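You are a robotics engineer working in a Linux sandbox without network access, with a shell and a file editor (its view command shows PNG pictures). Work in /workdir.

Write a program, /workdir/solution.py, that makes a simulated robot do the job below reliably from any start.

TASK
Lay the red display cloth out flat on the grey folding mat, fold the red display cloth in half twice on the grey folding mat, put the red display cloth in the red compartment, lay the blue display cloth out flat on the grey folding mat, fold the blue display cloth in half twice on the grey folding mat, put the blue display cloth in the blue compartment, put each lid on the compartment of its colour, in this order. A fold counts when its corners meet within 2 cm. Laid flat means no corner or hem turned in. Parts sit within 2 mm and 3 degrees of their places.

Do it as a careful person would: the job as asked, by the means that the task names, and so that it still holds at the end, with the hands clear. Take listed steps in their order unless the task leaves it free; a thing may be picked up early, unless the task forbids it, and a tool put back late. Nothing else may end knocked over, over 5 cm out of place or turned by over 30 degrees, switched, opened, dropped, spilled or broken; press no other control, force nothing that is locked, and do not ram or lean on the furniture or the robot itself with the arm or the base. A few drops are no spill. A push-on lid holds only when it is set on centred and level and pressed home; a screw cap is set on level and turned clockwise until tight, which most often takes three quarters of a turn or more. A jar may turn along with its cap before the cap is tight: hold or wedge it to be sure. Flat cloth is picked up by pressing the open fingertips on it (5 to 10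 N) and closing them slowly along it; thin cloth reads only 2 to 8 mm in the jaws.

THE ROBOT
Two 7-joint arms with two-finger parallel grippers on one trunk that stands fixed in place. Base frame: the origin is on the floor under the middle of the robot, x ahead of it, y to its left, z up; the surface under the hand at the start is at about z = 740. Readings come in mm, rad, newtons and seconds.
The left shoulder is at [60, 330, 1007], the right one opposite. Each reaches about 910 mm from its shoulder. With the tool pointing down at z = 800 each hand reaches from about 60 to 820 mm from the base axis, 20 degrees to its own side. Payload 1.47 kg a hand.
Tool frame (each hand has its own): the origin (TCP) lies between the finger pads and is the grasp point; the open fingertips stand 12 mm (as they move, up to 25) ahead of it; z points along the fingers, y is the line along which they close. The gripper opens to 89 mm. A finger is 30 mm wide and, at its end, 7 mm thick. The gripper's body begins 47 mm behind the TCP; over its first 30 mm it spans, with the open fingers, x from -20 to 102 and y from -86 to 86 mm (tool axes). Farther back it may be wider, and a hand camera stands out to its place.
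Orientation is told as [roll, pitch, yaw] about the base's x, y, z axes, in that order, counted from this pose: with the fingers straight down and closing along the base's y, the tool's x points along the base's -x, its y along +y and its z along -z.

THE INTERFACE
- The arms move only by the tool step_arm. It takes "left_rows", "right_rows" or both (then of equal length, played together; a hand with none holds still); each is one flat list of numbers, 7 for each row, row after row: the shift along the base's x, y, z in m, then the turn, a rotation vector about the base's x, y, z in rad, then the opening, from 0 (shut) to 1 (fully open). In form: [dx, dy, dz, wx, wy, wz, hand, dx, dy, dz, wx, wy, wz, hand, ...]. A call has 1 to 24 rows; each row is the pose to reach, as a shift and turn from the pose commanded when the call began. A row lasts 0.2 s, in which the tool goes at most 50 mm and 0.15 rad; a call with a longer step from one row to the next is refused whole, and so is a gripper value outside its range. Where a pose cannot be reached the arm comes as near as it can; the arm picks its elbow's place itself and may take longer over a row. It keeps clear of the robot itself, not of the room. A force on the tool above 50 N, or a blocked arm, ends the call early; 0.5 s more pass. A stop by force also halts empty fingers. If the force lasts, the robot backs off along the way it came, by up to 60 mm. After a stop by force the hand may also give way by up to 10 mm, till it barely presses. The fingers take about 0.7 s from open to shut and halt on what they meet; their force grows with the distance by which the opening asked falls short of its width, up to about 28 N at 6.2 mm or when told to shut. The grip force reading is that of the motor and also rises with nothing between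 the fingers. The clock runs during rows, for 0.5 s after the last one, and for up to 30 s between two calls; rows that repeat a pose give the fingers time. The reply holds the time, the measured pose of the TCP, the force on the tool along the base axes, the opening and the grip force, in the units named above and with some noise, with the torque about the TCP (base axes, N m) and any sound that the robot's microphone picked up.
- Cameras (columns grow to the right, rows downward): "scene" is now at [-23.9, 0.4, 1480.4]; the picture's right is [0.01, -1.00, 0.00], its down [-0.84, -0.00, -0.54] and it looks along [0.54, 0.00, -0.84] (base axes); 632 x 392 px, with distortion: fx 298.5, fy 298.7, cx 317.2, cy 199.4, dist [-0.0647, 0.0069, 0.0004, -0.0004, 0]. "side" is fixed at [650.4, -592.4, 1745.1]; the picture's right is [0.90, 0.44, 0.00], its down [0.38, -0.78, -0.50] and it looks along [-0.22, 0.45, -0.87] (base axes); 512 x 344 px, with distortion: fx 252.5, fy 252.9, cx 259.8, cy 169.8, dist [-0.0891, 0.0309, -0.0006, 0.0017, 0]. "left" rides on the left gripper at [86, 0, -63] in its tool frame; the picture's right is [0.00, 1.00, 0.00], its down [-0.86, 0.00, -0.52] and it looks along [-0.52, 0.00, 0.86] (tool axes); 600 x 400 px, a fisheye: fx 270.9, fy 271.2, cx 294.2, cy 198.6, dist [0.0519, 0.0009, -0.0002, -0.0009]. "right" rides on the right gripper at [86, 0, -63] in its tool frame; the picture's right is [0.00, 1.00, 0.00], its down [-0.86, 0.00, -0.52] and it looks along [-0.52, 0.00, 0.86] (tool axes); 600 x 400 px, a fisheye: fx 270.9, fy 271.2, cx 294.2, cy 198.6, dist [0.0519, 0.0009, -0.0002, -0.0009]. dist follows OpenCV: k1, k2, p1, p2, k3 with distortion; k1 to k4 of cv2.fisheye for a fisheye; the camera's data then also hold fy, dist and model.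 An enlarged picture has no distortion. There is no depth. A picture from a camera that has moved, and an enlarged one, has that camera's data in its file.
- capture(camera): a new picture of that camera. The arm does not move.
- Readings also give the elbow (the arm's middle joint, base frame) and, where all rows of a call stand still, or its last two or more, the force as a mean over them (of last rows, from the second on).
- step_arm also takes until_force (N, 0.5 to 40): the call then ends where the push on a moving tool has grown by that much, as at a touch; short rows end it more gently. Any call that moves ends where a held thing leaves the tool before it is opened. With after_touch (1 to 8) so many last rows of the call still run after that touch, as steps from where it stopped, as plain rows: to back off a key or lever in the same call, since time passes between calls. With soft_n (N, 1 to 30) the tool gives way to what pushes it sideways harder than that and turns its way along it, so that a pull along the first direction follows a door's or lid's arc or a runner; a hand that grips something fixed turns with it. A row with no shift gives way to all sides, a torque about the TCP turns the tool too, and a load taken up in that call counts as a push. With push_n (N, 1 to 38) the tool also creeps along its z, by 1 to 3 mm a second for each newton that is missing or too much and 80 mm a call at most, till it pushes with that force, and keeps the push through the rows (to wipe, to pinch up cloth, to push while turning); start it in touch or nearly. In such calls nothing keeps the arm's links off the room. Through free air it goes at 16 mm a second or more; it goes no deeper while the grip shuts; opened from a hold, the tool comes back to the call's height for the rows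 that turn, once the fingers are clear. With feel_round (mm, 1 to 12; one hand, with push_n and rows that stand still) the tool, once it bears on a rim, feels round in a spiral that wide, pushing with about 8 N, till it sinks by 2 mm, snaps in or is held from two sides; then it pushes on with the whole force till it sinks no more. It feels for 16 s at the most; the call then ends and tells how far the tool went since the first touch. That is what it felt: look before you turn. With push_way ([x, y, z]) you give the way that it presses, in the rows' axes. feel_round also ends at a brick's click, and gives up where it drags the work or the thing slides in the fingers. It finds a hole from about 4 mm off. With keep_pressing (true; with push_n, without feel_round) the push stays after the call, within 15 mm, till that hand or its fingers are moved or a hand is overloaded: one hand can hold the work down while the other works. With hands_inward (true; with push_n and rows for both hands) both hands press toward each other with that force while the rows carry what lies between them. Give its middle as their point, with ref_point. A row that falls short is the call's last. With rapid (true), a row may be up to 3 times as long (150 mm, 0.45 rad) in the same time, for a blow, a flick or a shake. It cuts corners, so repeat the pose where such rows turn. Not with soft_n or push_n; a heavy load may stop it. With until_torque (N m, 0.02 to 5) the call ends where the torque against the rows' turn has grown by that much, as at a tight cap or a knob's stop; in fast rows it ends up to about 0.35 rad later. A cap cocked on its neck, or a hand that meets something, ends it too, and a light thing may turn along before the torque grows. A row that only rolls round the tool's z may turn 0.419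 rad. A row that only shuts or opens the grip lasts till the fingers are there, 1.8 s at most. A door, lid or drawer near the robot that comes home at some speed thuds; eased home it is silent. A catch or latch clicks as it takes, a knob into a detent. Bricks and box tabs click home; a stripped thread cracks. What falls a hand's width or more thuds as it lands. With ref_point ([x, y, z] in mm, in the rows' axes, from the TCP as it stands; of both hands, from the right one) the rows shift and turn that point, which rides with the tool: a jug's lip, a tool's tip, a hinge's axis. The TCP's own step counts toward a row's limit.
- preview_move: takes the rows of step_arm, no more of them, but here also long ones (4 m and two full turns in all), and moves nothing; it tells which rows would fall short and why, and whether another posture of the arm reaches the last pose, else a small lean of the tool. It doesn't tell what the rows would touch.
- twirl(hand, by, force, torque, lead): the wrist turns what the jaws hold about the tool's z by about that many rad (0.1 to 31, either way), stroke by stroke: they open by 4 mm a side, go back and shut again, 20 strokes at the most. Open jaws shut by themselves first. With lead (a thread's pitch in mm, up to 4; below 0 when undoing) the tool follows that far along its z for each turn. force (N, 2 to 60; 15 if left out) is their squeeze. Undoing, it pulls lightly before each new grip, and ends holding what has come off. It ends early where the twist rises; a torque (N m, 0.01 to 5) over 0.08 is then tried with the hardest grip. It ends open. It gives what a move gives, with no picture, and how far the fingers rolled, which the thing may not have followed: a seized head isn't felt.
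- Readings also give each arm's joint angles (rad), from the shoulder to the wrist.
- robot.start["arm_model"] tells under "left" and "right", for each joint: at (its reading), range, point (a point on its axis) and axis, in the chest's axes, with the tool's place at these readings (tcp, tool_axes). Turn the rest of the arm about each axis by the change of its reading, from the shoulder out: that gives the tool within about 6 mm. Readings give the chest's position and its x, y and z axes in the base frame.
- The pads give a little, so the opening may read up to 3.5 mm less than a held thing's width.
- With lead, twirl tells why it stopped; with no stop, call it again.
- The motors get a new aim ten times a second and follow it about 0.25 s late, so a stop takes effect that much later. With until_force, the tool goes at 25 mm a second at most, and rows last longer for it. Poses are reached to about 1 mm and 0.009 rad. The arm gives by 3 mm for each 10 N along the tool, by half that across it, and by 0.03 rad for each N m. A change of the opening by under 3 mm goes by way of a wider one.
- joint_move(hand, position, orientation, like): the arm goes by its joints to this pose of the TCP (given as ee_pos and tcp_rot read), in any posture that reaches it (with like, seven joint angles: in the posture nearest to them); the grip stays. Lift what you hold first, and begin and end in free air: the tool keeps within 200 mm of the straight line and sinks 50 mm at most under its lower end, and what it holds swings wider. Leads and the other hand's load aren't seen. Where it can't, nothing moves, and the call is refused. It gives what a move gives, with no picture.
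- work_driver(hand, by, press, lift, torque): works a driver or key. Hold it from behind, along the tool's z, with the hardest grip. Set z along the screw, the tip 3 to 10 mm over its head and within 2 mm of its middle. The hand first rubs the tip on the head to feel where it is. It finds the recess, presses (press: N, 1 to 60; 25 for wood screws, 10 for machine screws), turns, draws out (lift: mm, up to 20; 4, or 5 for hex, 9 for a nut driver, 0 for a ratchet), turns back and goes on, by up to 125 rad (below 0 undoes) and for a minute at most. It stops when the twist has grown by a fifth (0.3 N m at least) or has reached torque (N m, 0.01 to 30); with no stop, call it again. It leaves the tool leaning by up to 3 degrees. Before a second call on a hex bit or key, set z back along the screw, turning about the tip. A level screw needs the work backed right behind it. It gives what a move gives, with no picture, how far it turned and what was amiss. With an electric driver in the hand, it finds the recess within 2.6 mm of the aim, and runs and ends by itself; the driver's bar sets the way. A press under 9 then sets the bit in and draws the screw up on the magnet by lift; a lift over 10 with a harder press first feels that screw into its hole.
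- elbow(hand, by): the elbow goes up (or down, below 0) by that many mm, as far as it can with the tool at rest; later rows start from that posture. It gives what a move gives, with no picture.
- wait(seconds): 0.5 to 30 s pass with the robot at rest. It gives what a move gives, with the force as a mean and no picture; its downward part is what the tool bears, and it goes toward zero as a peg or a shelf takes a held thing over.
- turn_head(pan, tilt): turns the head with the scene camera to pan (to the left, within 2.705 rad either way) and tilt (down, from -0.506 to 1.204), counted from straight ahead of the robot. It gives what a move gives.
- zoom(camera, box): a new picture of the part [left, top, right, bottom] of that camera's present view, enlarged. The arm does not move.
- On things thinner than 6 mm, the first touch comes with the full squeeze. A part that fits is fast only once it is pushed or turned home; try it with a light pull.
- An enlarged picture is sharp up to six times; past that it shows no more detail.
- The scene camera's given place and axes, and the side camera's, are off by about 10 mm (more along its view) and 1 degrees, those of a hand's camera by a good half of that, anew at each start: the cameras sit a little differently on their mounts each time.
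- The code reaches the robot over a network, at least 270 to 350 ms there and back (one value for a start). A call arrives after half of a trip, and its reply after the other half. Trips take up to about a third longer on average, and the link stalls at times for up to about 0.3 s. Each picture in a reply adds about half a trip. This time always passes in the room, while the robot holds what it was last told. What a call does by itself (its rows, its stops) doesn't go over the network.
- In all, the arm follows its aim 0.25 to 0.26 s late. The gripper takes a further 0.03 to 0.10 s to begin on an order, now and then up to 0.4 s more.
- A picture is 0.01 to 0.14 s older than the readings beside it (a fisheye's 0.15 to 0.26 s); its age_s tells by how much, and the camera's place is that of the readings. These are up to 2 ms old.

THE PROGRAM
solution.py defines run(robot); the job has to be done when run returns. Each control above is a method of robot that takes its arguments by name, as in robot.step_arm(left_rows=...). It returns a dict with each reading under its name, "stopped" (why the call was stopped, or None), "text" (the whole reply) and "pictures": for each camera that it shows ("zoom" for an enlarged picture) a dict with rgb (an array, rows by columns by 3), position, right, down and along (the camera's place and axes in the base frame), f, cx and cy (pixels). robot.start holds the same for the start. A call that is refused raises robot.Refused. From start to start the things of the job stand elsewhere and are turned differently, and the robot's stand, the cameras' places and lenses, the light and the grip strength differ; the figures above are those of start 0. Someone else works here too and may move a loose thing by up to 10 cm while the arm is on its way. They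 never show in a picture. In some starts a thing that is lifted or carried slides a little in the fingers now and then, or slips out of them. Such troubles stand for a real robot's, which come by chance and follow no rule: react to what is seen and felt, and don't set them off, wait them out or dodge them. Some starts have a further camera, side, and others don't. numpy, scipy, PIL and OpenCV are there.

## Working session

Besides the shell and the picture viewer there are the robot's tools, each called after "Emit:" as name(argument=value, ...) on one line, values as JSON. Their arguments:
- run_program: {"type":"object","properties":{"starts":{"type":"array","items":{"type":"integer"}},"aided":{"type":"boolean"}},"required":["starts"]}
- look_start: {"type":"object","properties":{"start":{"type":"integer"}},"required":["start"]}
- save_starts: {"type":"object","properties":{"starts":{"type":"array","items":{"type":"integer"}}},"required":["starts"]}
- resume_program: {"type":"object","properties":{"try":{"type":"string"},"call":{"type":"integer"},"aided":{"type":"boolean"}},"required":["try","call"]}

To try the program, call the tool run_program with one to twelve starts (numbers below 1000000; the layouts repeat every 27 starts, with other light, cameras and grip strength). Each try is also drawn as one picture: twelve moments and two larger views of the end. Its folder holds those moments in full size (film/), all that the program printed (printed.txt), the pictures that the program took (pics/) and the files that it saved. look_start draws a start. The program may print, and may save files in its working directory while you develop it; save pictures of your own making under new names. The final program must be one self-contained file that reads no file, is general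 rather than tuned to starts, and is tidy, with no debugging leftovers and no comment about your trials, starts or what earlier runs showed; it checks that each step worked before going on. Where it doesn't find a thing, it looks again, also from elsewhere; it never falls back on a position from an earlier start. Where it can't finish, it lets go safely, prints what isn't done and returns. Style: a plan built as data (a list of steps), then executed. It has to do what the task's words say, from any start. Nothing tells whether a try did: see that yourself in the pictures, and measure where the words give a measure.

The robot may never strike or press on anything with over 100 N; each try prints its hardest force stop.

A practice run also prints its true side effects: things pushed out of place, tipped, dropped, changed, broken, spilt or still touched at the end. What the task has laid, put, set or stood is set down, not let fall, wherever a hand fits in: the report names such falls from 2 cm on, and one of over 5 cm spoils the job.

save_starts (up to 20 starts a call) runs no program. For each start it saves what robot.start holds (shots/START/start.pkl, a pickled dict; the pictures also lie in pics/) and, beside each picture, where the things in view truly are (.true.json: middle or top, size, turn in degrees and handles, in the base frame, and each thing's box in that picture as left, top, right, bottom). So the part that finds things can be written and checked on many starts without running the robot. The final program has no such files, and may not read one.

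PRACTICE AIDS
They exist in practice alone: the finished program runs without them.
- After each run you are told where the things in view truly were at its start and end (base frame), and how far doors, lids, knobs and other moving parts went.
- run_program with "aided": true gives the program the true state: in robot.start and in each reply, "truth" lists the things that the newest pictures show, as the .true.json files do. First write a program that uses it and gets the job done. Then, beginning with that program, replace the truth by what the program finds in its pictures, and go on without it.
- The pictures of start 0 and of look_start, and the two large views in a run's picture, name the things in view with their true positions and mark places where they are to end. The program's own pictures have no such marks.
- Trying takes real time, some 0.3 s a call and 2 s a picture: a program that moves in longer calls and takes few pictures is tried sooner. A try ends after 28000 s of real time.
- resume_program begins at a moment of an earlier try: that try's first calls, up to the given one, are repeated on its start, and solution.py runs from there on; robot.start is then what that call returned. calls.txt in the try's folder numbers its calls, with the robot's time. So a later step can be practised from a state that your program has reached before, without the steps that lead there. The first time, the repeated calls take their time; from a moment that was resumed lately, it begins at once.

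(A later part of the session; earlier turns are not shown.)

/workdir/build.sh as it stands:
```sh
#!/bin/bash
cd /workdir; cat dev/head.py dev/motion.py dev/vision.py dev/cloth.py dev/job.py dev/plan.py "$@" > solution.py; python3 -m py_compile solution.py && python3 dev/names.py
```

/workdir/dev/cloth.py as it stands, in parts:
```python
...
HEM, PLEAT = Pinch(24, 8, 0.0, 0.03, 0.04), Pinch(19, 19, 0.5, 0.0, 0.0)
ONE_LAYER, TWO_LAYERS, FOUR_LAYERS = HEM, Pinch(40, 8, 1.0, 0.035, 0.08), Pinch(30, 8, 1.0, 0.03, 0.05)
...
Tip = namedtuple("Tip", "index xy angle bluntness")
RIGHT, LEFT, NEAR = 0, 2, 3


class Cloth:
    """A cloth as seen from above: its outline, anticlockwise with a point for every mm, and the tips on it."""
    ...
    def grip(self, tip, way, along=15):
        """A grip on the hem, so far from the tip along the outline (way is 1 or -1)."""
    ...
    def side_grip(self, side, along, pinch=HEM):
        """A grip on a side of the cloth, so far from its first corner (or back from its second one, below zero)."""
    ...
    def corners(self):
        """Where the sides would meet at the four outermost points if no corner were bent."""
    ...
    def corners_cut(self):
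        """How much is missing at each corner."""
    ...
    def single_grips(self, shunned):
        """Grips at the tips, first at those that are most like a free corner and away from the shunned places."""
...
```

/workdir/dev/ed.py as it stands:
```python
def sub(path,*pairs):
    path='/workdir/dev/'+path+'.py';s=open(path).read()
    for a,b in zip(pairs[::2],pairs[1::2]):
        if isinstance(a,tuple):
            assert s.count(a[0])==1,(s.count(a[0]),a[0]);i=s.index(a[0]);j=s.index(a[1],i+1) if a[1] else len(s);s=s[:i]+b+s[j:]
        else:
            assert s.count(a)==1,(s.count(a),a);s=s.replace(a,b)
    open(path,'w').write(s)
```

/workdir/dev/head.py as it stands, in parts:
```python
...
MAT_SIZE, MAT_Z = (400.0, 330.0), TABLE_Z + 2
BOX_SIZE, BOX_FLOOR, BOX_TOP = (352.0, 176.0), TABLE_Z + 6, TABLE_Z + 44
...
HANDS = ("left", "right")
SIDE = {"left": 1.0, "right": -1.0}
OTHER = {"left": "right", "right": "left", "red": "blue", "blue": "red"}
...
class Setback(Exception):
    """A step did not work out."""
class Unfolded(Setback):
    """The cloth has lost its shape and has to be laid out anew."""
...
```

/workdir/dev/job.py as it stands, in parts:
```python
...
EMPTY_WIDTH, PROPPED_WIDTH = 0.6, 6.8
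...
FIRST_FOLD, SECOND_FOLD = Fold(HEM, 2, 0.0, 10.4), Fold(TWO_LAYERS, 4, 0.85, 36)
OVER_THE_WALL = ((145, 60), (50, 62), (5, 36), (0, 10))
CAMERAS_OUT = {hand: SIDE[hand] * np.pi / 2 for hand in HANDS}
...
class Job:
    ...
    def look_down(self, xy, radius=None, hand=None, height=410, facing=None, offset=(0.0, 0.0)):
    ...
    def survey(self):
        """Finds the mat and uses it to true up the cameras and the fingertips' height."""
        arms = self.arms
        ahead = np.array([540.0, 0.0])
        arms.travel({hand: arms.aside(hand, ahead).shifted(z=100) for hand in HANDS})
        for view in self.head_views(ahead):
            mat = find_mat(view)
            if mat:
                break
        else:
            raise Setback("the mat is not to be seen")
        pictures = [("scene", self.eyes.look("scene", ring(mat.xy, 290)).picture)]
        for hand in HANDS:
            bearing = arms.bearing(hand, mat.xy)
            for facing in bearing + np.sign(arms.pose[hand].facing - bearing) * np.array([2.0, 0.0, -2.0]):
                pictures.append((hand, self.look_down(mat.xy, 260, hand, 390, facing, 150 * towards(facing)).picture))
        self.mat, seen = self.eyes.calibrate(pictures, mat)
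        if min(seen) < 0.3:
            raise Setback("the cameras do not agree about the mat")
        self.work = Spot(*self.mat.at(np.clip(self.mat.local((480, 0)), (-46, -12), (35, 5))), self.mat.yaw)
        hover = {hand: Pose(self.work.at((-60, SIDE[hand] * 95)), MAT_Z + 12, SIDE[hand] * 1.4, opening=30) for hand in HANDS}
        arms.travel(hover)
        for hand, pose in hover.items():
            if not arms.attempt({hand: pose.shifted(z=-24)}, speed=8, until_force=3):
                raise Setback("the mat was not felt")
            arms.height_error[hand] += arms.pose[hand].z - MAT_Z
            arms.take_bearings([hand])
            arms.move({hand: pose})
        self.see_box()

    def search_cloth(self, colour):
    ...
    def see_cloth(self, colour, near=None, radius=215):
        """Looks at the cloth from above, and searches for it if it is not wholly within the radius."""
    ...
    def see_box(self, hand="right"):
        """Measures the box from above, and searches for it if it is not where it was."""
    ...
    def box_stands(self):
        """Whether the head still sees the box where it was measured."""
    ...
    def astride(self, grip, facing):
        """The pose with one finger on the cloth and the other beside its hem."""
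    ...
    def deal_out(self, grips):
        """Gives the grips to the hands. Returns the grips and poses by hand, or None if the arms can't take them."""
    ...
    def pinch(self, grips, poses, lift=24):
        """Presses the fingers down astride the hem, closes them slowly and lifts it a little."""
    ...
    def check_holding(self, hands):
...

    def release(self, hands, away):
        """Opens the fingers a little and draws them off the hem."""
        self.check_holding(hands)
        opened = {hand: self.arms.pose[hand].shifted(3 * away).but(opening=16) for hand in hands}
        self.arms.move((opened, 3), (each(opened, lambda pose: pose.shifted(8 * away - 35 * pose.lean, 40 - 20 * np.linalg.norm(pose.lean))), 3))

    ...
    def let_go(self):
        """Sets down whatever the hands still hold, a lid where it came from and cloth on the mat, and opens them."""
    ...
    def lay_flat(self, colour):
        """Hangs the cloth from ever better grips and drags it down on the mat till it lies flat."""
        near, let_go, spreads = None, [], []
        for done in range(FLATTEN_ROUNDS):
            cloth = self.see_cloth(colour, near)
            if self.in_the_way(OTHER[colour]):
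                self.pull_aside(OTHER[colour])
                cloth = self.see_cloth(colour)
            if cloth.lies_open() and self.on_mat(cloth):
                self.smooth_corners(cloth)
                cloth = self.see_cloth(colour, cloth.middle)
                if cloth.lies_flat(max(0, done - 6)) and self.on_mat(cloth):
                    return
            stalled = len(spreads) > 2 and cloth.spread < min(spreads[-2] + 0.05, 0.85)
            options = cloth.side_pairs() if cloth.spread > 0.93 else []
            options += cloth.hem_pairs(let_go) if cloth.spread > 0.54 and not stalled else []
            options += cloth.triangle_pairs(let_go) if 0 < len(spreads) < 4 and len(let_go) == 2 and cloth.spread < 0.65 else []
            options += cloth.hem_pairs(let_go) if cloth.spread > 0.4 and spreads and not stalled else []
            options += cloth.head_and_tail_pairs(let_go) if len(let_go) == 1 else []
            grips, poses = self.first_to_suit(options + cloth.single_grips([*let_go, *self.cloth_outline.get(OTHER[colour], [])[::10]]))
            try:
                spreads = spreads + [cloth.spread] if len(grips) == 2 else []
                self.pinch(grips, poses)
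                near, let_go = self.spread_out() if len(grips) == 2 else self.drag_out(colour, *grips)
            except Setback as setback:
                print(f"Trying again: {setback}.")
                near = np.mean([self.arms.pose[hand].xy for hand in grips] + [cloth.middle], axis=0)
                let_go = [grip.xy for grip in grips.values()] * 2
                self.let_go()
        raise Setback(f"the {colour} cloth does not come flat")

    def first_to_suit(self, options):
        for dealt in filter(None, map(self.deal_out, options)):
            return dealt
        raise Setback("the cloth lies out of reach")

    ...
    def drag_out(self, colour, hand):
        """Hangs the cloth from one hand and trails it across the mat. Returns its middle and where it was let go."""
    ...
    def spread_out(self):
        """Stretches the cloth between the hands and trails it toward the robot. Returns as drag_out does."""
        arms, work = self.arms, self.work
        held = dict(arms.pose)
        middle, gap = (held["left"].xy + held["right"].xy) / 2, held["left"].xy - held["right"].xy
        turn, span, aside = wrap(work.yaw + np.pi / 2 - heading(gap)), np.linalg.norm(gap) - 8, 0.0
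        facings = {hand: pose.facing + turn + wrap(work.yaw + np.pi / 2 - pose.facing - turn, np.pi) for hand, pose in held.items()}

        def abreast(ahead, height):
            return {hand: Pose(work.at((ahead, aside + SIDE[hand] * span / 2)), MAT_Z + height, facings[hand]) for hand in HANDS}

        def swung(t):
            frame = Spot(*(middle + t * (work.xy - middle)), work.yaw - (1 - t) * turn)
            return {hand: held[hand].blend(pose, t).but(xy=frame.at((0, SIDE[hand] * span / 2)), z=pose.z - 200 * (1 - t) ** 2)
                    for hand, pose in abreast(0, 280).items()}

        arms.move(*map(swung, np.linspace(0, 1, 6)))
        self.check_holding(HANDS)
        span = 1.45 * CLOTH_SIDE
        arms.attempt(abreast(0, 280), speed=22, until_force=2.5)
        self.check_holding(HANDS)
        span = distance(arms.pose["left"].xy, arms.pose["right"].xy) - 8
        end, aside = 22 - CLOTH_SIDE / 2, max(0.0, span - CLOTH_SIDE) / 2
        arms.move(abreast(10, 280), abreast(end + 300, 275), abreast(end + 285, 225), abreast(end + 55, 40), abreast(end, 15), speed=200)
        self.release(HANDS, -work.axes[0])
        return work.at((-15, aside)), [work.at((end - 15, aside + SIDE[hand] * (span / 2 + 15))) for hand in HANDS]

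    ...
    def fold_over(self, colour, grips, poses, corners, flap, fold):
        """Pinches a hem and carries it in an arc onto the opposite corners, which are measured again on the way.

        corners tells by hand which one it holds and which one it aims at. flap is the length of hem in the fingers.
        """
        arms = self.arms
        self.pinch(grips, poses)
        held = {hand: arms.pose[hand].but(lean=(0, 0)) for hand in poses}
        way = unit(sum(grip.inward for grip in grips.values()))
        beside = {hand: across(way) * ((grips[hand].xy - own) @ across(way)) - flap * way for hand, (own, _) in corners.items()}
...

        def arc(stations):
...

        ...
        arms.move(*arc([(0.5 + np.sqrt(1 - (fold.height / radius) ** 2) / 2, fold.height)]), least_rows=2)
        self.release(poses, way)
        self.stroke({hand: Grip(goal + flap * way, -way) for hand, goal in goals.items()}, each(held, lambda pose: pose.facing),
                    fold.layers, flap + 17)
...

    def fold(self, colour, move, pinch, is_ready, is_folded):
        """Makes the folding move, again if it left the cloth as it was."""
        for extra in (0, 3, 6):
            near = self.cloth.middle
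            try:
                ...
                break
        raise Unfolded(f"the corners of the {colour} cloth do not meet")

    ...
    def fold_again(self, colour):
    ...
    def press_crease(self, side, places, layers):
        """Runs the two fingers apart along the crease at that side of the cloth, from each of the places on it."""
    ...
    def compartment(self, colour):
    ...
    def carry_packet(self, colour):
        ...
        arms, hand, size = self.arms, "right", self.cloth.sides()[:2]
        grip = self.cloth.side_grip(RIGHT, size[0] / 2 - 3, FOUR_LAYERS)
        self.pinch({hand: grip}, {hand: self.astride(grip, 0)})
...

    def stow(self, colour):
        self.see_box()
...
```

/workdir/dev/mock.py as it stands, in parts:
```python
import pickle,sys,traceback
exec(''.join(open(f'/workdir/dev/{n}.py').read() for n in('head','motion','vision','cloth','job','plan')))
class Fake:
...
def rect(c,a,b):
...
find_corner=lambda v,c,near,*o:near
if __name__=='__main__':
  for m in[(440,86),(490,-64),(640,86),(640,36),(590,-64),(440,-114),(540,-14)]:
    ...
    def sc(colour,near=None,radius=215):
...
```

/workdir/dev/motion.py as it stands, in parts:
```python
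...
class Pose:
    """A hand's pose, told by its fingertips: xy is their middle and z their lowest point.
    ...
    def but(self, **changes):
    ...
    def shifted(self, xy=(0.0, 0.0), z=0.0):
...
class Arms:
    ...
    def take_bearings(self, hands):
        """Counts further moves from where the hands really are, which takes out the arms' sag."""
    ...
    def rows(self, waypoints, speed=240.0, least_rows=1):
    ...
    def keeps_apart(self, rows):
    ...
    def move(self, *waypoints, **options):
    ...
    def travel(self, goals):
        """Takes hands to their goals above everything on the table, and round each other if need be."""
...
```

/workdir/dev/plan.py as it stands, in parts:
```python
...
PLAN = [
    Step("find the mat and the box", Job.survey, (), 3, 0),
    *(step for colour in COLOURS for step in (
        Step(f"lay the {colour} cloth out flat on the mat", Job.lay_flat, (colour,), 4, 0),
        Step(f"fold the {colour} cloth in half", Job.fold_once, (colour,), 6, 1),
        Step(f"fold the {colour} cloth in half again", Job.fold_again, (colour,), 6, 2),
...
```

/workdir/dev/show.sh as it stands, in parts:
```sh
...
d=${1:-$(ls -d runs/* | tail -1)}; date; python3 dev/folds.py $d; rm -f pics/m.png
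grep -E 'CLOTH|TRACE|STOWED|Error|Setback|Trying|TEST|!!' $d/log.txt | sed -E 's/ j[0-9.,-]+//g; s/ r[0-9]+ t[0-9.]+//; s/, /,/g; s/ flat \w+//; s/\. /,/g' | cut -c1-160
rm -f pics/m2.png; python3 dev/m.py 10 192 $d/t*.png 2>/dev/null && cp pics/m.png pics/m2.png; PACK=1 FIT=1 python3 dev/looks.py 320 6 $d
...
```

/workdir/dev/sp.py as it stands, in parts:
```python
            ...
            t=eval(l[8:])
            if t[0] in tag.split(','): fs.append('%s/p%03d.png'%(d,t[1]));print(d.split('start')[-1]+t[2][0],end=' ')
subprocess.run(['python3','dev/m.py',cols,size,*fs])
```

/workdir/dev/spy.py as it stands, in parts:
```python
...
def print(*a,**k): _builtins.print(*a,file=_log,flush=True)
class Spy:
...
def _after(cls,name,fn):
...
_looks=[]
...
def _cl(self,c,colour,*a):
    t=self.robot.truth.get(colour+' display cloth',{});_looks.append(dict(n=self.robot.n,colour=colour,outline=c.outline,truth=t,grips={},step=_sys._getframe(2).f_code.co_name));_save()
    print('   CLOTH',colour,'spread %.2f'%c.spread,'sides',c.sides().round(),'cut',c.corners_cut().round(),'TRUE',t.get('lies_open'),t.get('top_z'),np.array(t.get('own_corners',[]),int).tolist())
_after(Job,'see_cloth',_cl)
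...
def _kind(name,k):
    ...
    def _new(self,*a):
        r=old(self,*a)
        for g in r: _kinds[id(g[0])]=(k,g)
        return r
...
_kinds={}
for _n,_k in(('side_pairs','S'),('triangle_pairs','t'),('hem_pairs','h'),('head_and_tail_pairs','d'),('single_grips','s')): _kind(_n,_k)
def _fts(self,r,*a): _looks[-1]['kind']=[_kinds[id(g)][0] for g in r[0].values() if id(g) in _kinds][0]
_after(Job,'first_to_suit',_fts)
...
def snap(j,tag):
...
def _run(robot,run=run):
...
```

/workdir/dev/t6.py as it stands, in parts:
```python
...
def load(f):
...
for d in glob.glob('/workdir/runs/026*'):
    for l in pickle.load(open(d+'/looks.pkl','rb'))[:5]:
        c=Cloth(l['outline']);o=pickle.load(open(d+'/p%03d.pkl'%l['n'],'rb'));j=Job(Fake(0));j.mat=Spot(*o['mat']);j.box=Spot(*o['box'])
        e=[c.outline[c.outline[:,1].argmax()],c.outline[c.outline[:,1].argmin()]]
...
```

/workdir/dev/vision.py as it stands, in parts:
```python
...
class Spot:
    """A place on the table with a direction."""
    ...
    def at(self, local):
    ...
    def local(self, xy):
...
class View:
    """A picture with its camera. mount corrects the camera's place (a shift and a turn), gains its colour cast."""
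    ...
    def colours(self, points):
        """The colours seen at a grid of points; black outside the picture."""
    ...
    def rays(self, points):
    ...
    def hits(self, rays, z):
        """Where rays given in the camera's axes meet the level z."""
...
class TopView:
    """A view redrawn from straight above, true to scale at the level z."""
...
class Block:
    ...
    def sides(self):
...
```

View /workdir/pics/m.png

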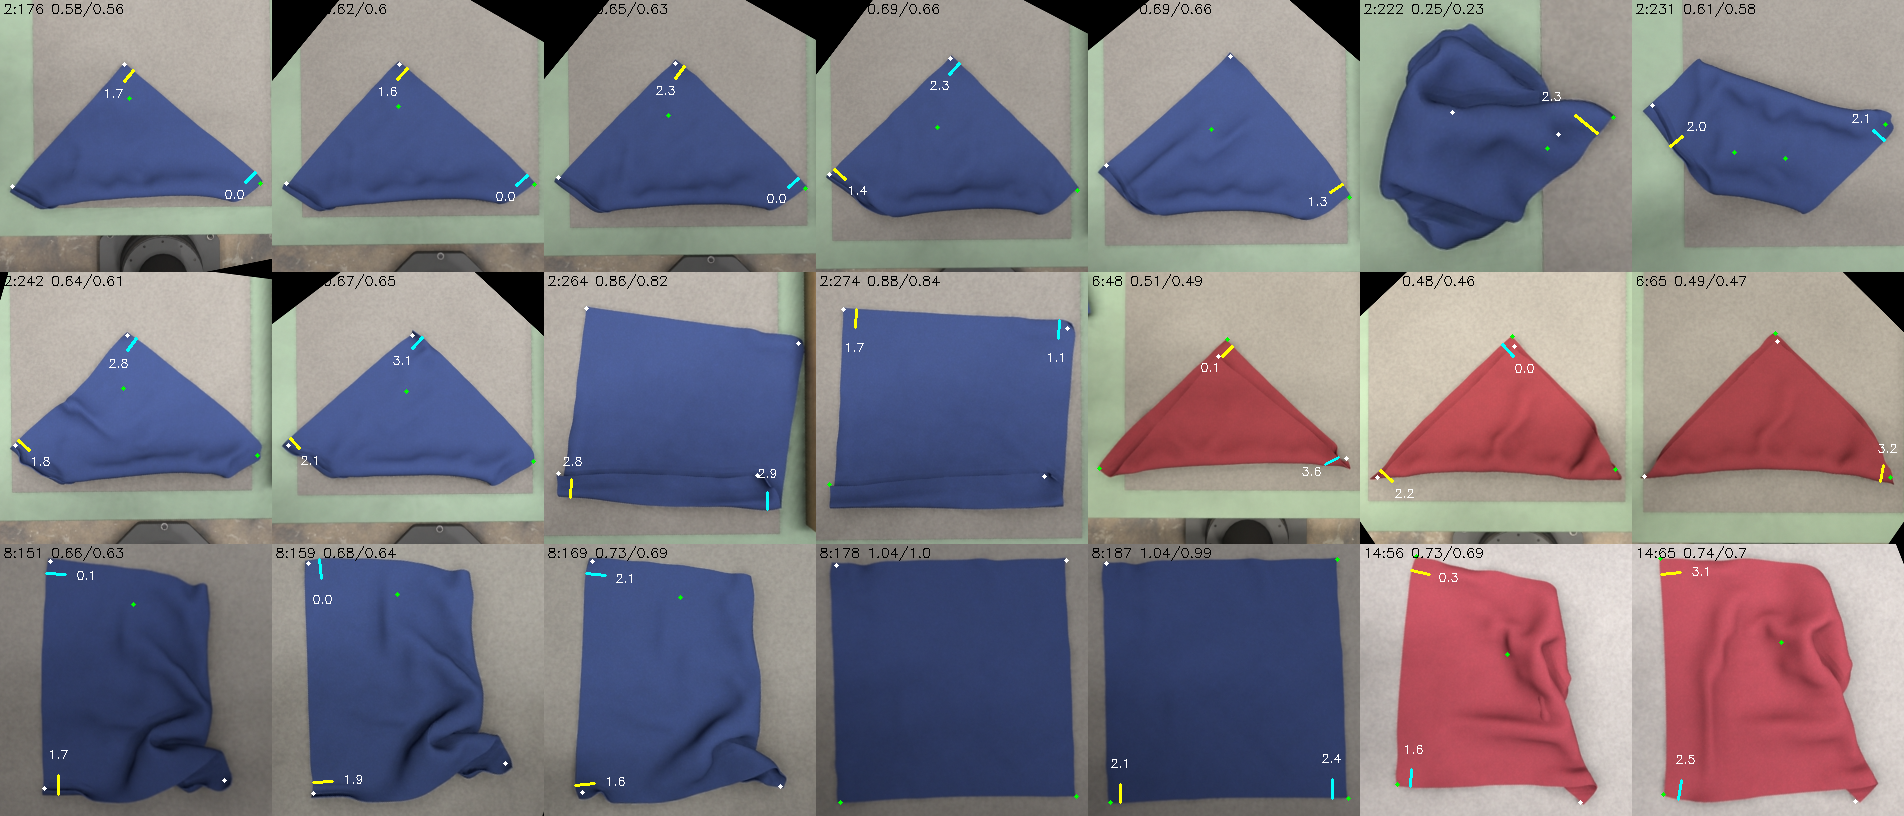

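```bash
cd /workdir; sed -n "/^#202 /,/^#245 /p" runs/035_start8/log.txt | grep -vE 'look_down|SNAP' | sed -E 's/ j[0-9.,-]+//g; s/ r[0-9]+ t[0-9.]+//' | cut -c1-170 | head -32; echo;  sed -n "/^#388 /,/^#400 /p" runs/035_start18/log.txt | grep -vE 'look_down|SNAP' | sed -E 's/ j[0-9.,-]+//g; s/ r[0-9]+ t[0-9.]+//' | cut -c1-170; python3 - <<'E'
import pickle,glob,numpy as np
from scipy.spatial.distance import pdist
exec(''.join(open(f'/workdir/dev/{n}.py').read() for n in('head','motion','vision','cloth')))
H=[];Q=[]
for d in sorted(glob.glob('runs/035*')):
    last=None
    for l in pickle.load(open(d+'/looks.pkl','rb')):
        if l['step']!='fold': continue
        c=Cloth(l['outline']);t=np.array(l['truth']['own_corners']);D=np.sort(pdist(t))
        (H if c.spread>.4 else Q).append((int(D[1] if c.spread>.4 else D[-1]),d[-2:],c.sides().astype(int).tolist(),c.corners_cut().astype(int).tolist()))
for x in sorted(H)+sorted(Q): print(str(x).replace(' ',''),end=' ')
E
```

```text
   CLOTH blue spread 0.52 sides [127. 256. 127. 264.] cut [3. 1. 4. 4.] TRUE 0.51 757.0 [[614, -123, 756], [612, -127, 743], [609, 124, 749], [605, 121, 757]]
Done: fold the blue cloth in half.
   VARIANT a56
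#203 pinch<fold_over  | L n15 [563.9,-114.5,785.7] F[0,0,0] w48.6 g0 | R n15 [478.7,-509.6,952.6] F[0,0,1] w89.1 g0
#204 pinch<fold_over  | L n21 [563.5,-90.0,768.4] F[0,-3,8] w13.7 g28
#205 pinch<fold_over  | L n2 [560.6,-80.3,784.4] F[0,0,0] w13.7 g28
#206 fold_over<quarter  | L n5 [559.1,5.2,850.5] F[0,1,0] w13.7 g28
#207 fold_over<quarter capture['left'] r861 t
   CORNER [611. 111.] [610. 136.] TRUE [[580, 13, 853], [601, -10, 816], [609, 124, 748], [605, 122, 757]]
#208 fold_over<quarter  | L n6 [558.8,41.0,840.9] F[0,2,-3] w0.2 g23 !! stopped in row 4 (left hand): the held thing left the tool; the commanded pose is now the measured
Trying again: a move ended early: stopped in row 4 (left hand): the held thing left the tool; the commanded pose is now the measured one.
#209 let_go<fold  | L n3 [558.4,37.0,849.2] F[-1,0,0] w39.8 g0 | R n3 [478.7,-510.0,957.4] F[0,0,0] w89.1 g0
   CLOTH blue spread 0.28 sides [133. 142. 128. 135.] cut [5. 3. 5. 3.] TRUE 0.28 783.0 [[601, 101, 751], [611, 43, 767], [609, 125, 749], [605, 122, 757]]
Done: fold the blue cloth in half again.
   VARIANT 30H
   BOXFIT [ 0.13 -0.02  0.  ] 1.0
   BOX err [1.2 1.7] 0.2
   CLOTH blue spread 0.29 sides [133. 142. 129. 135.] cut [6. 2. 5. 2.] TRUE 0.28 783.0 [[601, 101, 751], [611, 43, 767], [609, 125, 749], [605, 122, 757]]
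#216 pinch<carry_packet  | L n15 [479.8,397.8,953.9] F[0,0,0] w88.4 g0 | R n15 [545.7,1.9,787.1] F[0,0,1] w38.5 g0
#217 pinch<carry_packet  | R n19 [553.8,18.0,769.3] F[0,-2,9] w3.0 g28
#218 pinch<carry_packet  | R n2 [549.6,23.6,786.0] F[0,0,0] w3.0 g28
#219 carry_packet<stow  | R n10 [611.7,-154.6,813.5] F[0,0,1] w3.0 g28
#220 box_stands<carry_packet zoom['scene'] r901 t
   BOXFIT [ 0.47 -1.37  0.  ] 0.88
#221 carry_packet<stow zoom['right'] r903 t
#222 carry_packet<stow  | R n16 [611.5,-338.0,782.0] F[0,1,0] w3.0 g28
#223 release<carry_packet  | R n6 [613.2,-343.3,823.0] F[1,-1,0] w16.0 g0
#224 carry_packet<stow zoom['right'] r917 t
#225 stroke<smooth_open_corner  | R n6 [629.9,-276.7,807.8] F[0,-1,0] w3.1 g0
#226 stroke<smooth_open_corner  | R n15 [650.7,-253.7,771.5] F[0,0,2] w56.0 g0
#227 stroke<smooth_open_corner  | R n2 [649.9,-254.2,807.8] F[-1,0,0] w56.0 g0
#228 carry_packet<stow zoom['right'] r929 t

   CLOTH blue spread 0.52 sides [130. 257. 127. 263.] cut [3. 3. 2. 3.] TRUE 0.51 761.0 [[597, -40, 746], [596, 208, 761], [605, 211, 747], [594, -43, 745]]
Done: fold the blue cloth in half.
   VARIANT a56
#389 pinch<fold_over  | L n13 [541.6,-25.6,784.9] F[0,0,1] w48.0 g0 | R n13 [480.0,-426.2,953.9] F[-1,0,-1] w88.6 g0
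Traceback (most recent call last):
  File "solution.py", line 1529, in run
    try: _run(r)
         ~~~~^^^
  File "solution.py", line 1509, in _run
    PLAN[:]=[s._replace(action=getattr(Job,s.action.__name__,s.action)) for s in PLAN];run(robot)
                                                                                       ~~~^^^^^^^
  File "solution.py", line 1382, in run
    step.action(job, *step.arguments)
    ~~~~~~~~~~~^^^^^^^^^^^^^^^^^^^^^^
  File "solution.py", line 1519, in again
    AT,LEAN=pick(1,V2);j.fold_again(c)
                       ~~~~~~~~~~~~^^^
  File "solution.py", line 1213, in fold_again
    self.fold(colour, self.quarter, TWO_LAYERS, Cloth.lies_halved, Cloth.lies_quartered)
    ~~~~~~~~~^^^^^^^^^^^^^^^^^^^^^^^^^^^^^^^^^^^^^^^^^^^^^^^^^^^^^^^^^^^^^^^^^^^^^^^^^^^
  File "solution.py", line 1199, in fold
    move(colour, pinch._replace(depth=pinch.depth + extra, margin=pinch.margin + extra), *self.cloth.corners())
    ~~~~^^^^^^^^^^^^^^^^^^^^^^^^^^^^^^^^^^^^^^^^^^^^^^^^^^^^^^^^^^^^^^^^^^^^^^^^^^^^^^^^^^^^^^^^^^^^^^^^^^^^^^^
  File "solution.py", line 1226, in quarter
    hem = self.fold_over(colour, {hand: grip}, {hand: pose}, {hand: (far_right, far_left)}, pinch.depth, 4)[hand]
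          ~~~~~~~~~~~~~~^^^^^^^^^^^^^^^^^^^^^^^^^^^^^^^^^^^^^^^^^^^^^^^^^^^^^^^^^^^^^^^^^^^^^^^^^^^^^^^^^^^
  File "solution.py", line 1446, in _new
    r=old(self,*a,**k)
  File "solution.py", line 1172, in fold_over
    self.pinch(grips, poses)
    ~~~~~~~~~~^^^^^^^^^^^^^^
  File "solution.py", line 1460, in _pinch
    try: return _old_pinch(self,grips,poses,*a,**k)
                ~~~~~~~~~~^^^^^^^^^^^^^^^^^^^^^^^^^
  File "solution.py", line 992, in pinch
    stopped = arms.attempt((pressed, 5), (met, max(pose.opening for pose in poses.values()) / 4),
  File "solution.py", line 248, in attempt
    return self.play(rows, **options)
           ~~~~~~~~~^^^^^^^^^^^^^^^^^
  File "solution.py", line 228, in play
    self.reading = self.robot.step_arm(**numbers, **options)
                   ~~~~~~~~~~~~~~~~~~~^^^^^^^^^^^^^^^^^^^^^^
  File "solution.py", line 1417, in f
    try: o=getattr(s._r,name)(**k);s.n+=1
           ~~~~~~~~~~~~~~~~~~^^^^^
  File "solution.py", line 1400, in _alarm
    def _alarm(*a): raise Watchdog()
                    ^^^^^^^^^^^^^^^^
<run_path>.Watchdog

(3,'t6',[128,258,128,259],[2,1,3,2]) (7,'18',[128,258,128,259],[2,2,2,2]) (7,'t6',[129,256,129,262],[4,3,2,2]) (8,'12',[129,258,128,262],[3,4,4,3]) (8,'16',[128,258,129,259],[2,2,4,2]) (8,'22',[127,260,126,264],[2,1,3,2]) (8,'t8',[126,257,126,262],[2,2,3,3]) (9,'12',[127,258,128,260],[2,3,1,2]) (10,'22',[128,255,128,261],[2,1,1,2]) (11,'t2',[126,259,123,267],[2,1,1,13]) (12,'13',[126,257,118,252],[4,1,9,2]) (12,'18',[126,260,126,265],[3,5,2,2]) (13,'14',[127,259,125,263],[2,5,2,3]) (13,'18',[129,257,126,263],[1,4,3,3]) (13,'t8',[127,255,127,263],[3,1,4,4]) (14,'t3',[127,259,126,265],[2,3,3,2]) (14,'t3',[127,259,129,263],[2,2,4,2]) (15,'14',[128,258,126,261],[2,2,1,5]) (15,'t2',[129,257,126,258],[2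,9,4,3]) (16,'13',[127,261,127,258],[3,2,3,3]) (16,'18',[129,256,126,262],[3,3,2,3]) (17,'16',[127,256,126,261],[3,4,3,2]) (17,'t1',[126,259,128,261],[2,3,6,3]) (18,'17',[128,261,126,260],[2,3,3,3]) (23,'t1',[128,262,128,264],[2,13,5,3]) (246,'17',[255,259,249,257],[2,6,2,10]) (249,'16',[252,253,250,255],[3,2,3,1]) (10,'13',[127,127,133,122],[10,2,5,4]) (11,'t2',[129,137,135,130],[4,4,7,4]) (13,'12',[132,132,131,132],[2,2,3,3]) (14,'t6',[132,132,131,131],[2,1,5,2]) (15,'13',[131,133,130,131],[2,3,6,2]) (15,'16',[133,129,129,128],[2,2,3,3]) (17,'t6',[133,136,141,139],[2,2,8,14]) (18,'22',[131,131,129,132],[2,2,4,1]) (18,'t1',[131,130,130,131],[2,2,1,4]) (18,'t3',[133,130,132,134],[2,4,4,9]) (19,'12',[131,134,133,132],[2,2,5,2]) (21,'17',[132,130,132,128],[2,2,4,2]) (21,'18',[130,133,131,129],[2,2,7,3]) (21,'t8',[131,142,129,134],[4,6,9,4]) (22,'14',[130,134,135,134],[4,2,8,8]) (23,'t1',[129,133,132,132],[1,1,9,2]) (26,'t3',[132,131,137,133],[3,4,2,10]) (27,'16',[132,134,142,130],[4,5,6,7]) (27,'22',[131,139,129,134],[3,2,12,6]) (34,'18',[141,149,157,107],[8,4,14,10]) (35,'t2',[131,130,127,130],[2,2,4,2]) (37,'14',[135,139,140,107],[4,3,8,15]) (67,'18',[139,124,163,121],[6,4,10,6]) (83,'t8',[133,141,128,134],[5,2,4,2]) 
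```

```bash
cd /workdir; cat > dev/hp.py <<'E'
import pickle,glob,sys,numpy as np
exec(''.join(open(f'/workdir/dev/{n}.py').read() for n in('head','motion','vision','cloth')))
def load(d,n):
    o=pickle.load(open(d+'/p%03d.pkl'%n,'rb'));pic=dict(o['pic'],rgb=cv2.imread(d+'/p%03d.png'%n)[:,:,::-1]);return o,View(pic,o['mount'],o['gains'])
def tile(v,c,half=40,z=746,label='',size=270):
    mid=c[:,:2].mean(0)-10;g=2*half/size;t=TopView(v,mid,half,z,g);L=np.log(t.colours.rgb.max(-1)+4)
    L=cv2.GaussianBlur(L,(0,0),1.2);hp=L-cv2.medianBlur((L*45).astype(np.uint8),41)/45.
    im=np.clip(150+hp*500,0,255).astype(np.uint8);im=cv2.cvtColor(im,cv2.COLOR_GRAY2BGR)[:size,:size].copy()
    for p,q in zip(v.hits(v.rays(c),z),c): cv2.circle(im,tuple(int(x) for x in (p-mid+half)/g),2,(0,255,0) if q[2]<c[:,2].max() else (0,0,255),-1)
    im=np.ascontiguousarray(im.transpose(1,0,2)[::-1,::-1]);cv2.putText(im,label,(2,12),0,.42,(0,255,255),1);return im
def sheet(ims,cols):
    ims=ims+[ims[0]*0]*(-len(ims)%cols);cv2.imwrite('/workdir/pics/m.png',np.vstack([np.hstack(ims[i:i+cols]) for i in range(0,len(ims),cols)]))
if __name__=='__main__':
    ims=[]
    for d in sorted(glob.glob('runs/035*')):
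        for l in pickle.load(open(d+'/looks.pkl','rb')):
            if l['step']=='stow':
                o,v=load(d,l['n']);c=np.array(l['truth']['own_corners']);ims.append(tile(v,c,label=d[-2:]+l['colour'][0]+str((v.position-c.mean(0)).astype(int))))
    sheet(ims[:21],7);print(v.picture['rgb'].shape,v.focal)
E
python3 dev/hp.py
```

```text
(600, 600, 3) [841.7 841.7]
```

View /workdir/pics/m.png

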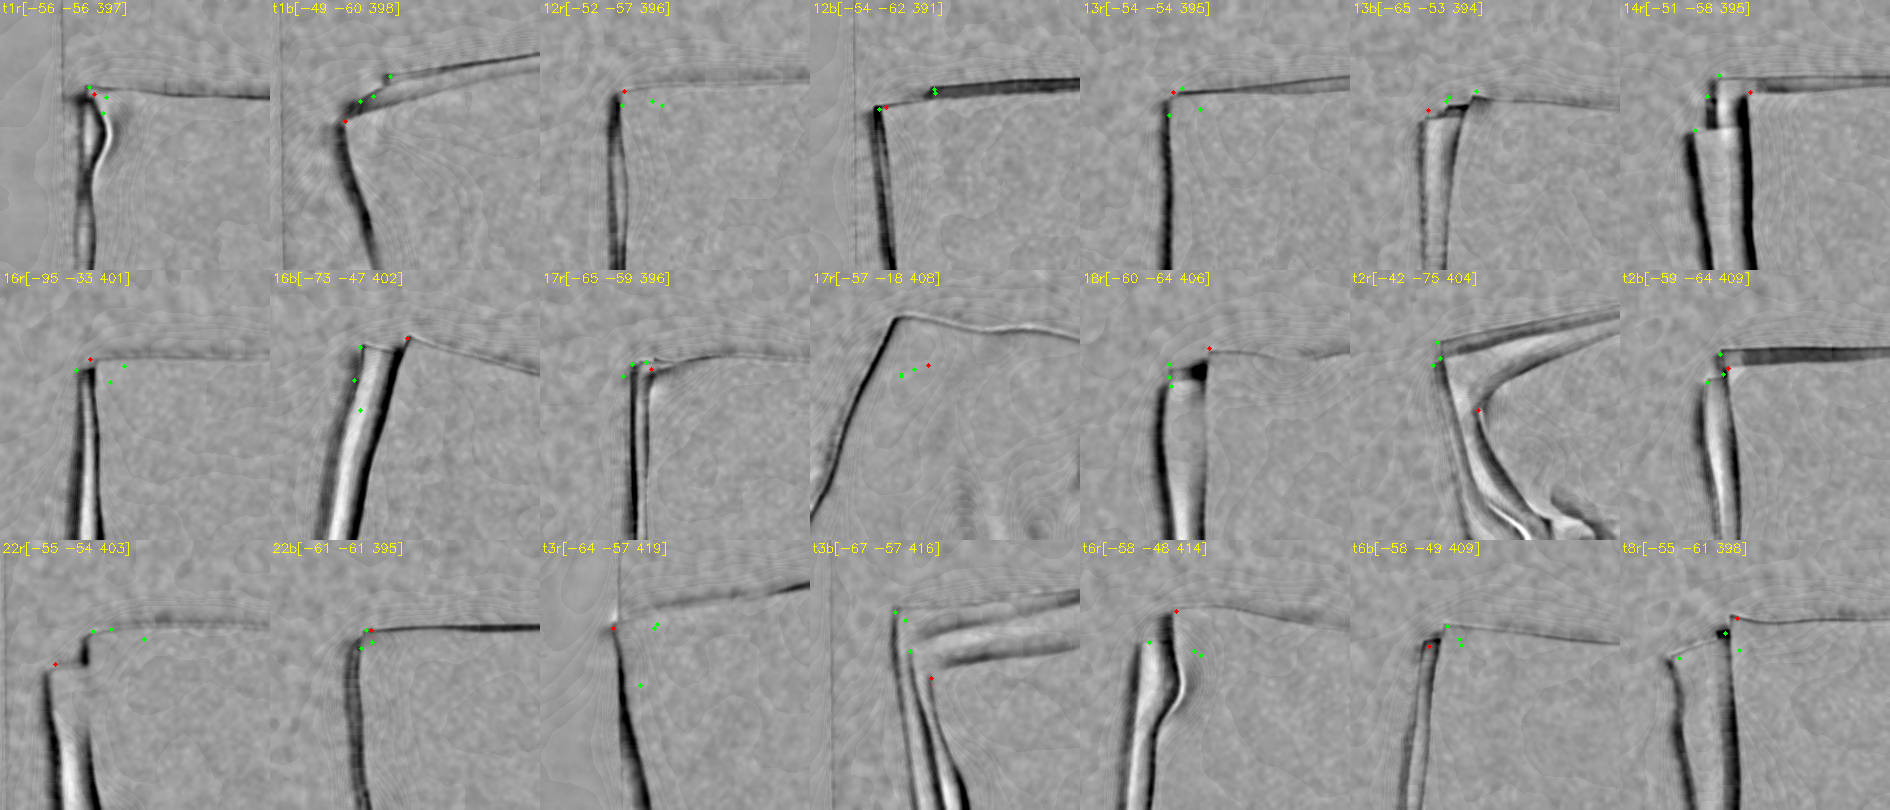

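```bash
cd /workdir/dev; python3 - <<'E'
from ed import sub
sub('cloth',
'''RIGHT, LEFT, NEAR = 0, 2, 3
''','''RIGHT, FAR, LEFT, NEAR = range(4)


def deeper(pinch, misses):
    return pinch._replace(depth=pinch.depth + 4 * misses, margin=pinch.margin + 3 * misses)
''')
sub('job',
"        near, let_go, spreads = None, [], []\n","        near, let_go, spreads, misses = None, [], [], 0\n",
("            grips, poses = self.first_to_suit(options + cloth.single_grips(","            try:"),
"""            options += cloth.single_grips([*let_go, *self.cloth_outline.get(OTHER[colour], [])[::10]])
            grips, poses = self.first_to_suit(options, deeper(HEM, misses % 4))
""",
"else self.drag_out(colour, *grips)\n","else self.drag_out(colour, *grips)\n                misses = 0\n",
"                let_go = [grip.xy for grip in grips.values()] * 2\n","                let_go, misses = [grip.xy for grip in grips.values()] * 2, misses + 1\n",
("    def first_to_suit(","        raise Setback"),
'''    def first_to_suit(self, options, pinch=HEM):
        for grips in options:
            dealt = self.deal_out([grip._replace(pinch=pinch) for grip in grips])
            if dealt:
                return dealt
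''',
"            return {hand: Pose(work.at((ahead, aside + SIDE[hand] * span / 2)), MAT_Z + height, facings[hand]) for hand in HANDS}\n",
"""            return {hand: Pose(work.at((ahead, aside + SIDE[hand] * span / 2)), MAT_Z + height, facings[hand],
                               -SIDE[hand] * splay * work.axes[1]) for hand in HANDS}
""",
"        arms.move(*map(swung, np.linspace(0, 1, 6)))\n",
"""        for splay in (0, 0.15, 0.3):
            swing = [swung(t) for t in np.linspace(0, 1, 6)]
            if arms.keeps_apart(arms.rows(swing)):
                break
        arms.move(*swing)
""",
"def release(self, hands, away):","def release(self, hands, away, opening=16):",
".but(opening=16) for hand in hands}",".but(opening=opening) for hand in hands}",
"        self.release(poses, way)\n","        self.release(poses, way, 12 + 2 * fold.layers)\n",
("        for extra in (0, 3, 6):","        raise Unfolded(f\"the corners of"),
"""        for misses in range(3):
            near = self.cloth.middle
            try:
                move(colour, deeper(pinch, misses), *self.cloth.corners())
                if is_folded(self.see_cloth(colour, near)):
                    return
            except Setback as setback:
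                print(f"Trying again: {setback}.")
                self.let_go()
                self.see_cloth(colour, near)
            if not is_ready(self.cloth):
                break
""",
"        self.pinch(grips, poses)\n        held = {hand: arms.pose[hand].but(lean=(0, 0)) for hand in poses}\n",
"""        self.pinch(grips, poses)
        if max(map(arms.width, poses)) > 1.6 * PROPPED_WIDTH:
            raise Setback("the hem has bunched up in the fingers")
        held = {hand: arms.pose[hand].but(lean=(0, 0)) for hand in poses}
""",
"OVER_THE_WALL = ((145, 60), (50, 62), (5, 36), (0, 10))","OFF, OVER_THE_WALL = 0, (((185, 41, 0),), ((145, 60, 0), (50, 62, 0), (5, 36, 0), (0, 10, 0)))",
("        grip = self.cloth.side_grip(RIGHT, size[0] / 2 - 3","    def stow("),
'''        grip = self.cloth.side_grip(RIGHT, size[0] / 2 + OFF, FOUR_LAYERS)
        self.pinch({hand: grip}, {hand: self.astride(grip, 0)})

        def short_by(behind, z, lean):
            goal = self.compartment(colour)
            return {hand: Pose(goal.at((OFF * (1 - min(behind, 100) / 90), grip.pinch.depth - size[1] / 2 + behind - 9)), BOX_FLOOR + z, goal.yaw, lean * goal.axes[1])}

        arms.move(*(short_by(*station) for station in OVER_THE_WALL[0]), speed=100)
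        if not self.box_stands():
            raise Setback("the box has moved")
        self.check_holding([hand])
        arms.move(*(short_by(*station) for station in OVER_THE_WALL[1]), speed=100)
        self.release([hand], -0.4 * self.box.axes[1], 26)

    def slide(self, hand, xy, shift, z):
        """Draws the top layer along with the shut fingertips."""
        arms = self.arms
        low = Pose(xy, z, arms.pose[hand].facing, opening=4)
        arms.travel({hand: low.shifted(z=30)})
        arms.take_bearings([hand])
        arms.move(({hand: low}, 5), ({hand: low.shifted(shift)}, 4), {hand: low.shifted(shift)}, ({hand: low.shifted(shift, 34)}, 3))

''',
"        self.see_box()\n        if not self.see_cloth(colour, self.cloth.middle, 130)","        self.press_crease(RIGHT, (-56,), 4)\n        self.see_box()\n        if not self.see_cloth(colour, self.cloth.middle, 130)",
)
sub('spy',"for g in r: _kinds[id(g[0])]=(k,g)","for g in r: _kinds[id(g[0].xy)]=(k,g)",
"[_kinds[id(g)][0] for g in r[0].values() if id(g) in _kinds]","[_kinds[id(g.xy)][0] for g in r[0].values() if id(g.xy) in _kinds]")
E
cat > exp9.py <<'E'
V2={'a55':55,'a70':70}
V3={'low':(0,OVER_THE_WALL),'lean':(0,(((185,41,.8),),((145,68,.85),(45,68,.85),(5,42,.3),(0,10,0)))),
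    'hang':(0,(((215,95,0),(200,165,0)),((100,165,0),(97,110,0),(70,68,0),(15,34,0),(0,10,0)))),'off':(22,OVER_THE_WALL)}
V4={'firm':2.5,'light':6}
def run(robot):
    r=Spy(robot,1560);k=[r.id,r.id//4,r.id]
    def pick(i,V,by=1):
        k[i]+=by;v=list(V)[k[i]%len(V)];_looks[-1]['variant']=v;print('   VARIANT',v);return V[v]
    def again(j,c):
        global AT
        AT=pick(1,V2);j.fold_again(c)
    def put(j,c):
        global OFF,OVER_THE_WALL
        OFF,OVER_THE_WALL=pick(2,V3,2);j.stow(c);g=j.compartment(c)
        j.look_down(g.xy,130,'right',330,0.0,g.axes.sum(axis=0)*30);snap(j,'top')
        j.slide('right',g.at((35,22)),np.array([-4,11])@g.axes,BOX_FLOOR+pick(0,V4));snap(j,'smooth')
        j.look_down(g.xy,130,'right',330,0.0,g.axes.sum(axis=0)*30)
    _after(Job,'fold_over',lambda j,res,*a:snap(j,'fold%d'%a[-1].layers))
    _after(Job,'press_crease',lambda j,res,*a:snap(j,'iron'))
    _after(Job,'release',lambda j,res,*a:_sys._getframe(3).f_code.co_name=='_new' and _sys._getframe(4).f_code.co_name=='quarter' and snap(j,'rel'))
    PLAN[:]=[s._replace(action={'fold_again':again,'stow':put}.get(s.action.__name__,s.action)) for s in PLAN[:-2]]
    try: _run(r)
    except BaseException: print(_tb.format_exc()[-400:])
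E
cat >> mock.py <<'E'
if __name__=='__main__' and len(sys.argv)>1:
  exec(open('/workdir/dev/exp9.py').read().split('def run')[0])
  for m in[(440,86),(640,86),(590,-64),(440,-114)]:
   for v,(OFF,OVER_THE_WALL) in V3.items():
    j.mat=Spot(*m,0);j.box=Spot(m[0]-15,m[1]-283,0);j.work=Spot(*j.mat.at(np.clip(j.mat.local((480, 0)), (-46, -12), (35, 5))),0)
    try: nxt=rect(j.work.xy+(42,62),124,124);sc('red');j.stow('red');j.stow('blue');j.look_down(j.compartment('red').xy,130,'right',330,0.0,np.ones(2)*30);j.slide('right',j.box.xy,np.ones(2),750);print('ok',end=' ')
    except Exception: print(m,v,traceback.format_exc()[-300:])
E
cd ..; ./build.sh dev/spy.py dev/exp9.py; python3 dev/mock.py v
```

```text
[600. -36.](440, 86) ok 786
[ 605. -169.](490, -64) ok 845
[469. -36.](640, 86) ok 791
[719. -86.](640, 36) ok 792
[ 669. -169.](590, -64) ok 837
[ 600. -219.](440, -114) ok 843
[ 619. -119.](540, -14) ok 843
ok ok ok ok ok ok ok ok ok ok ok ok ok ok ok ok 
```

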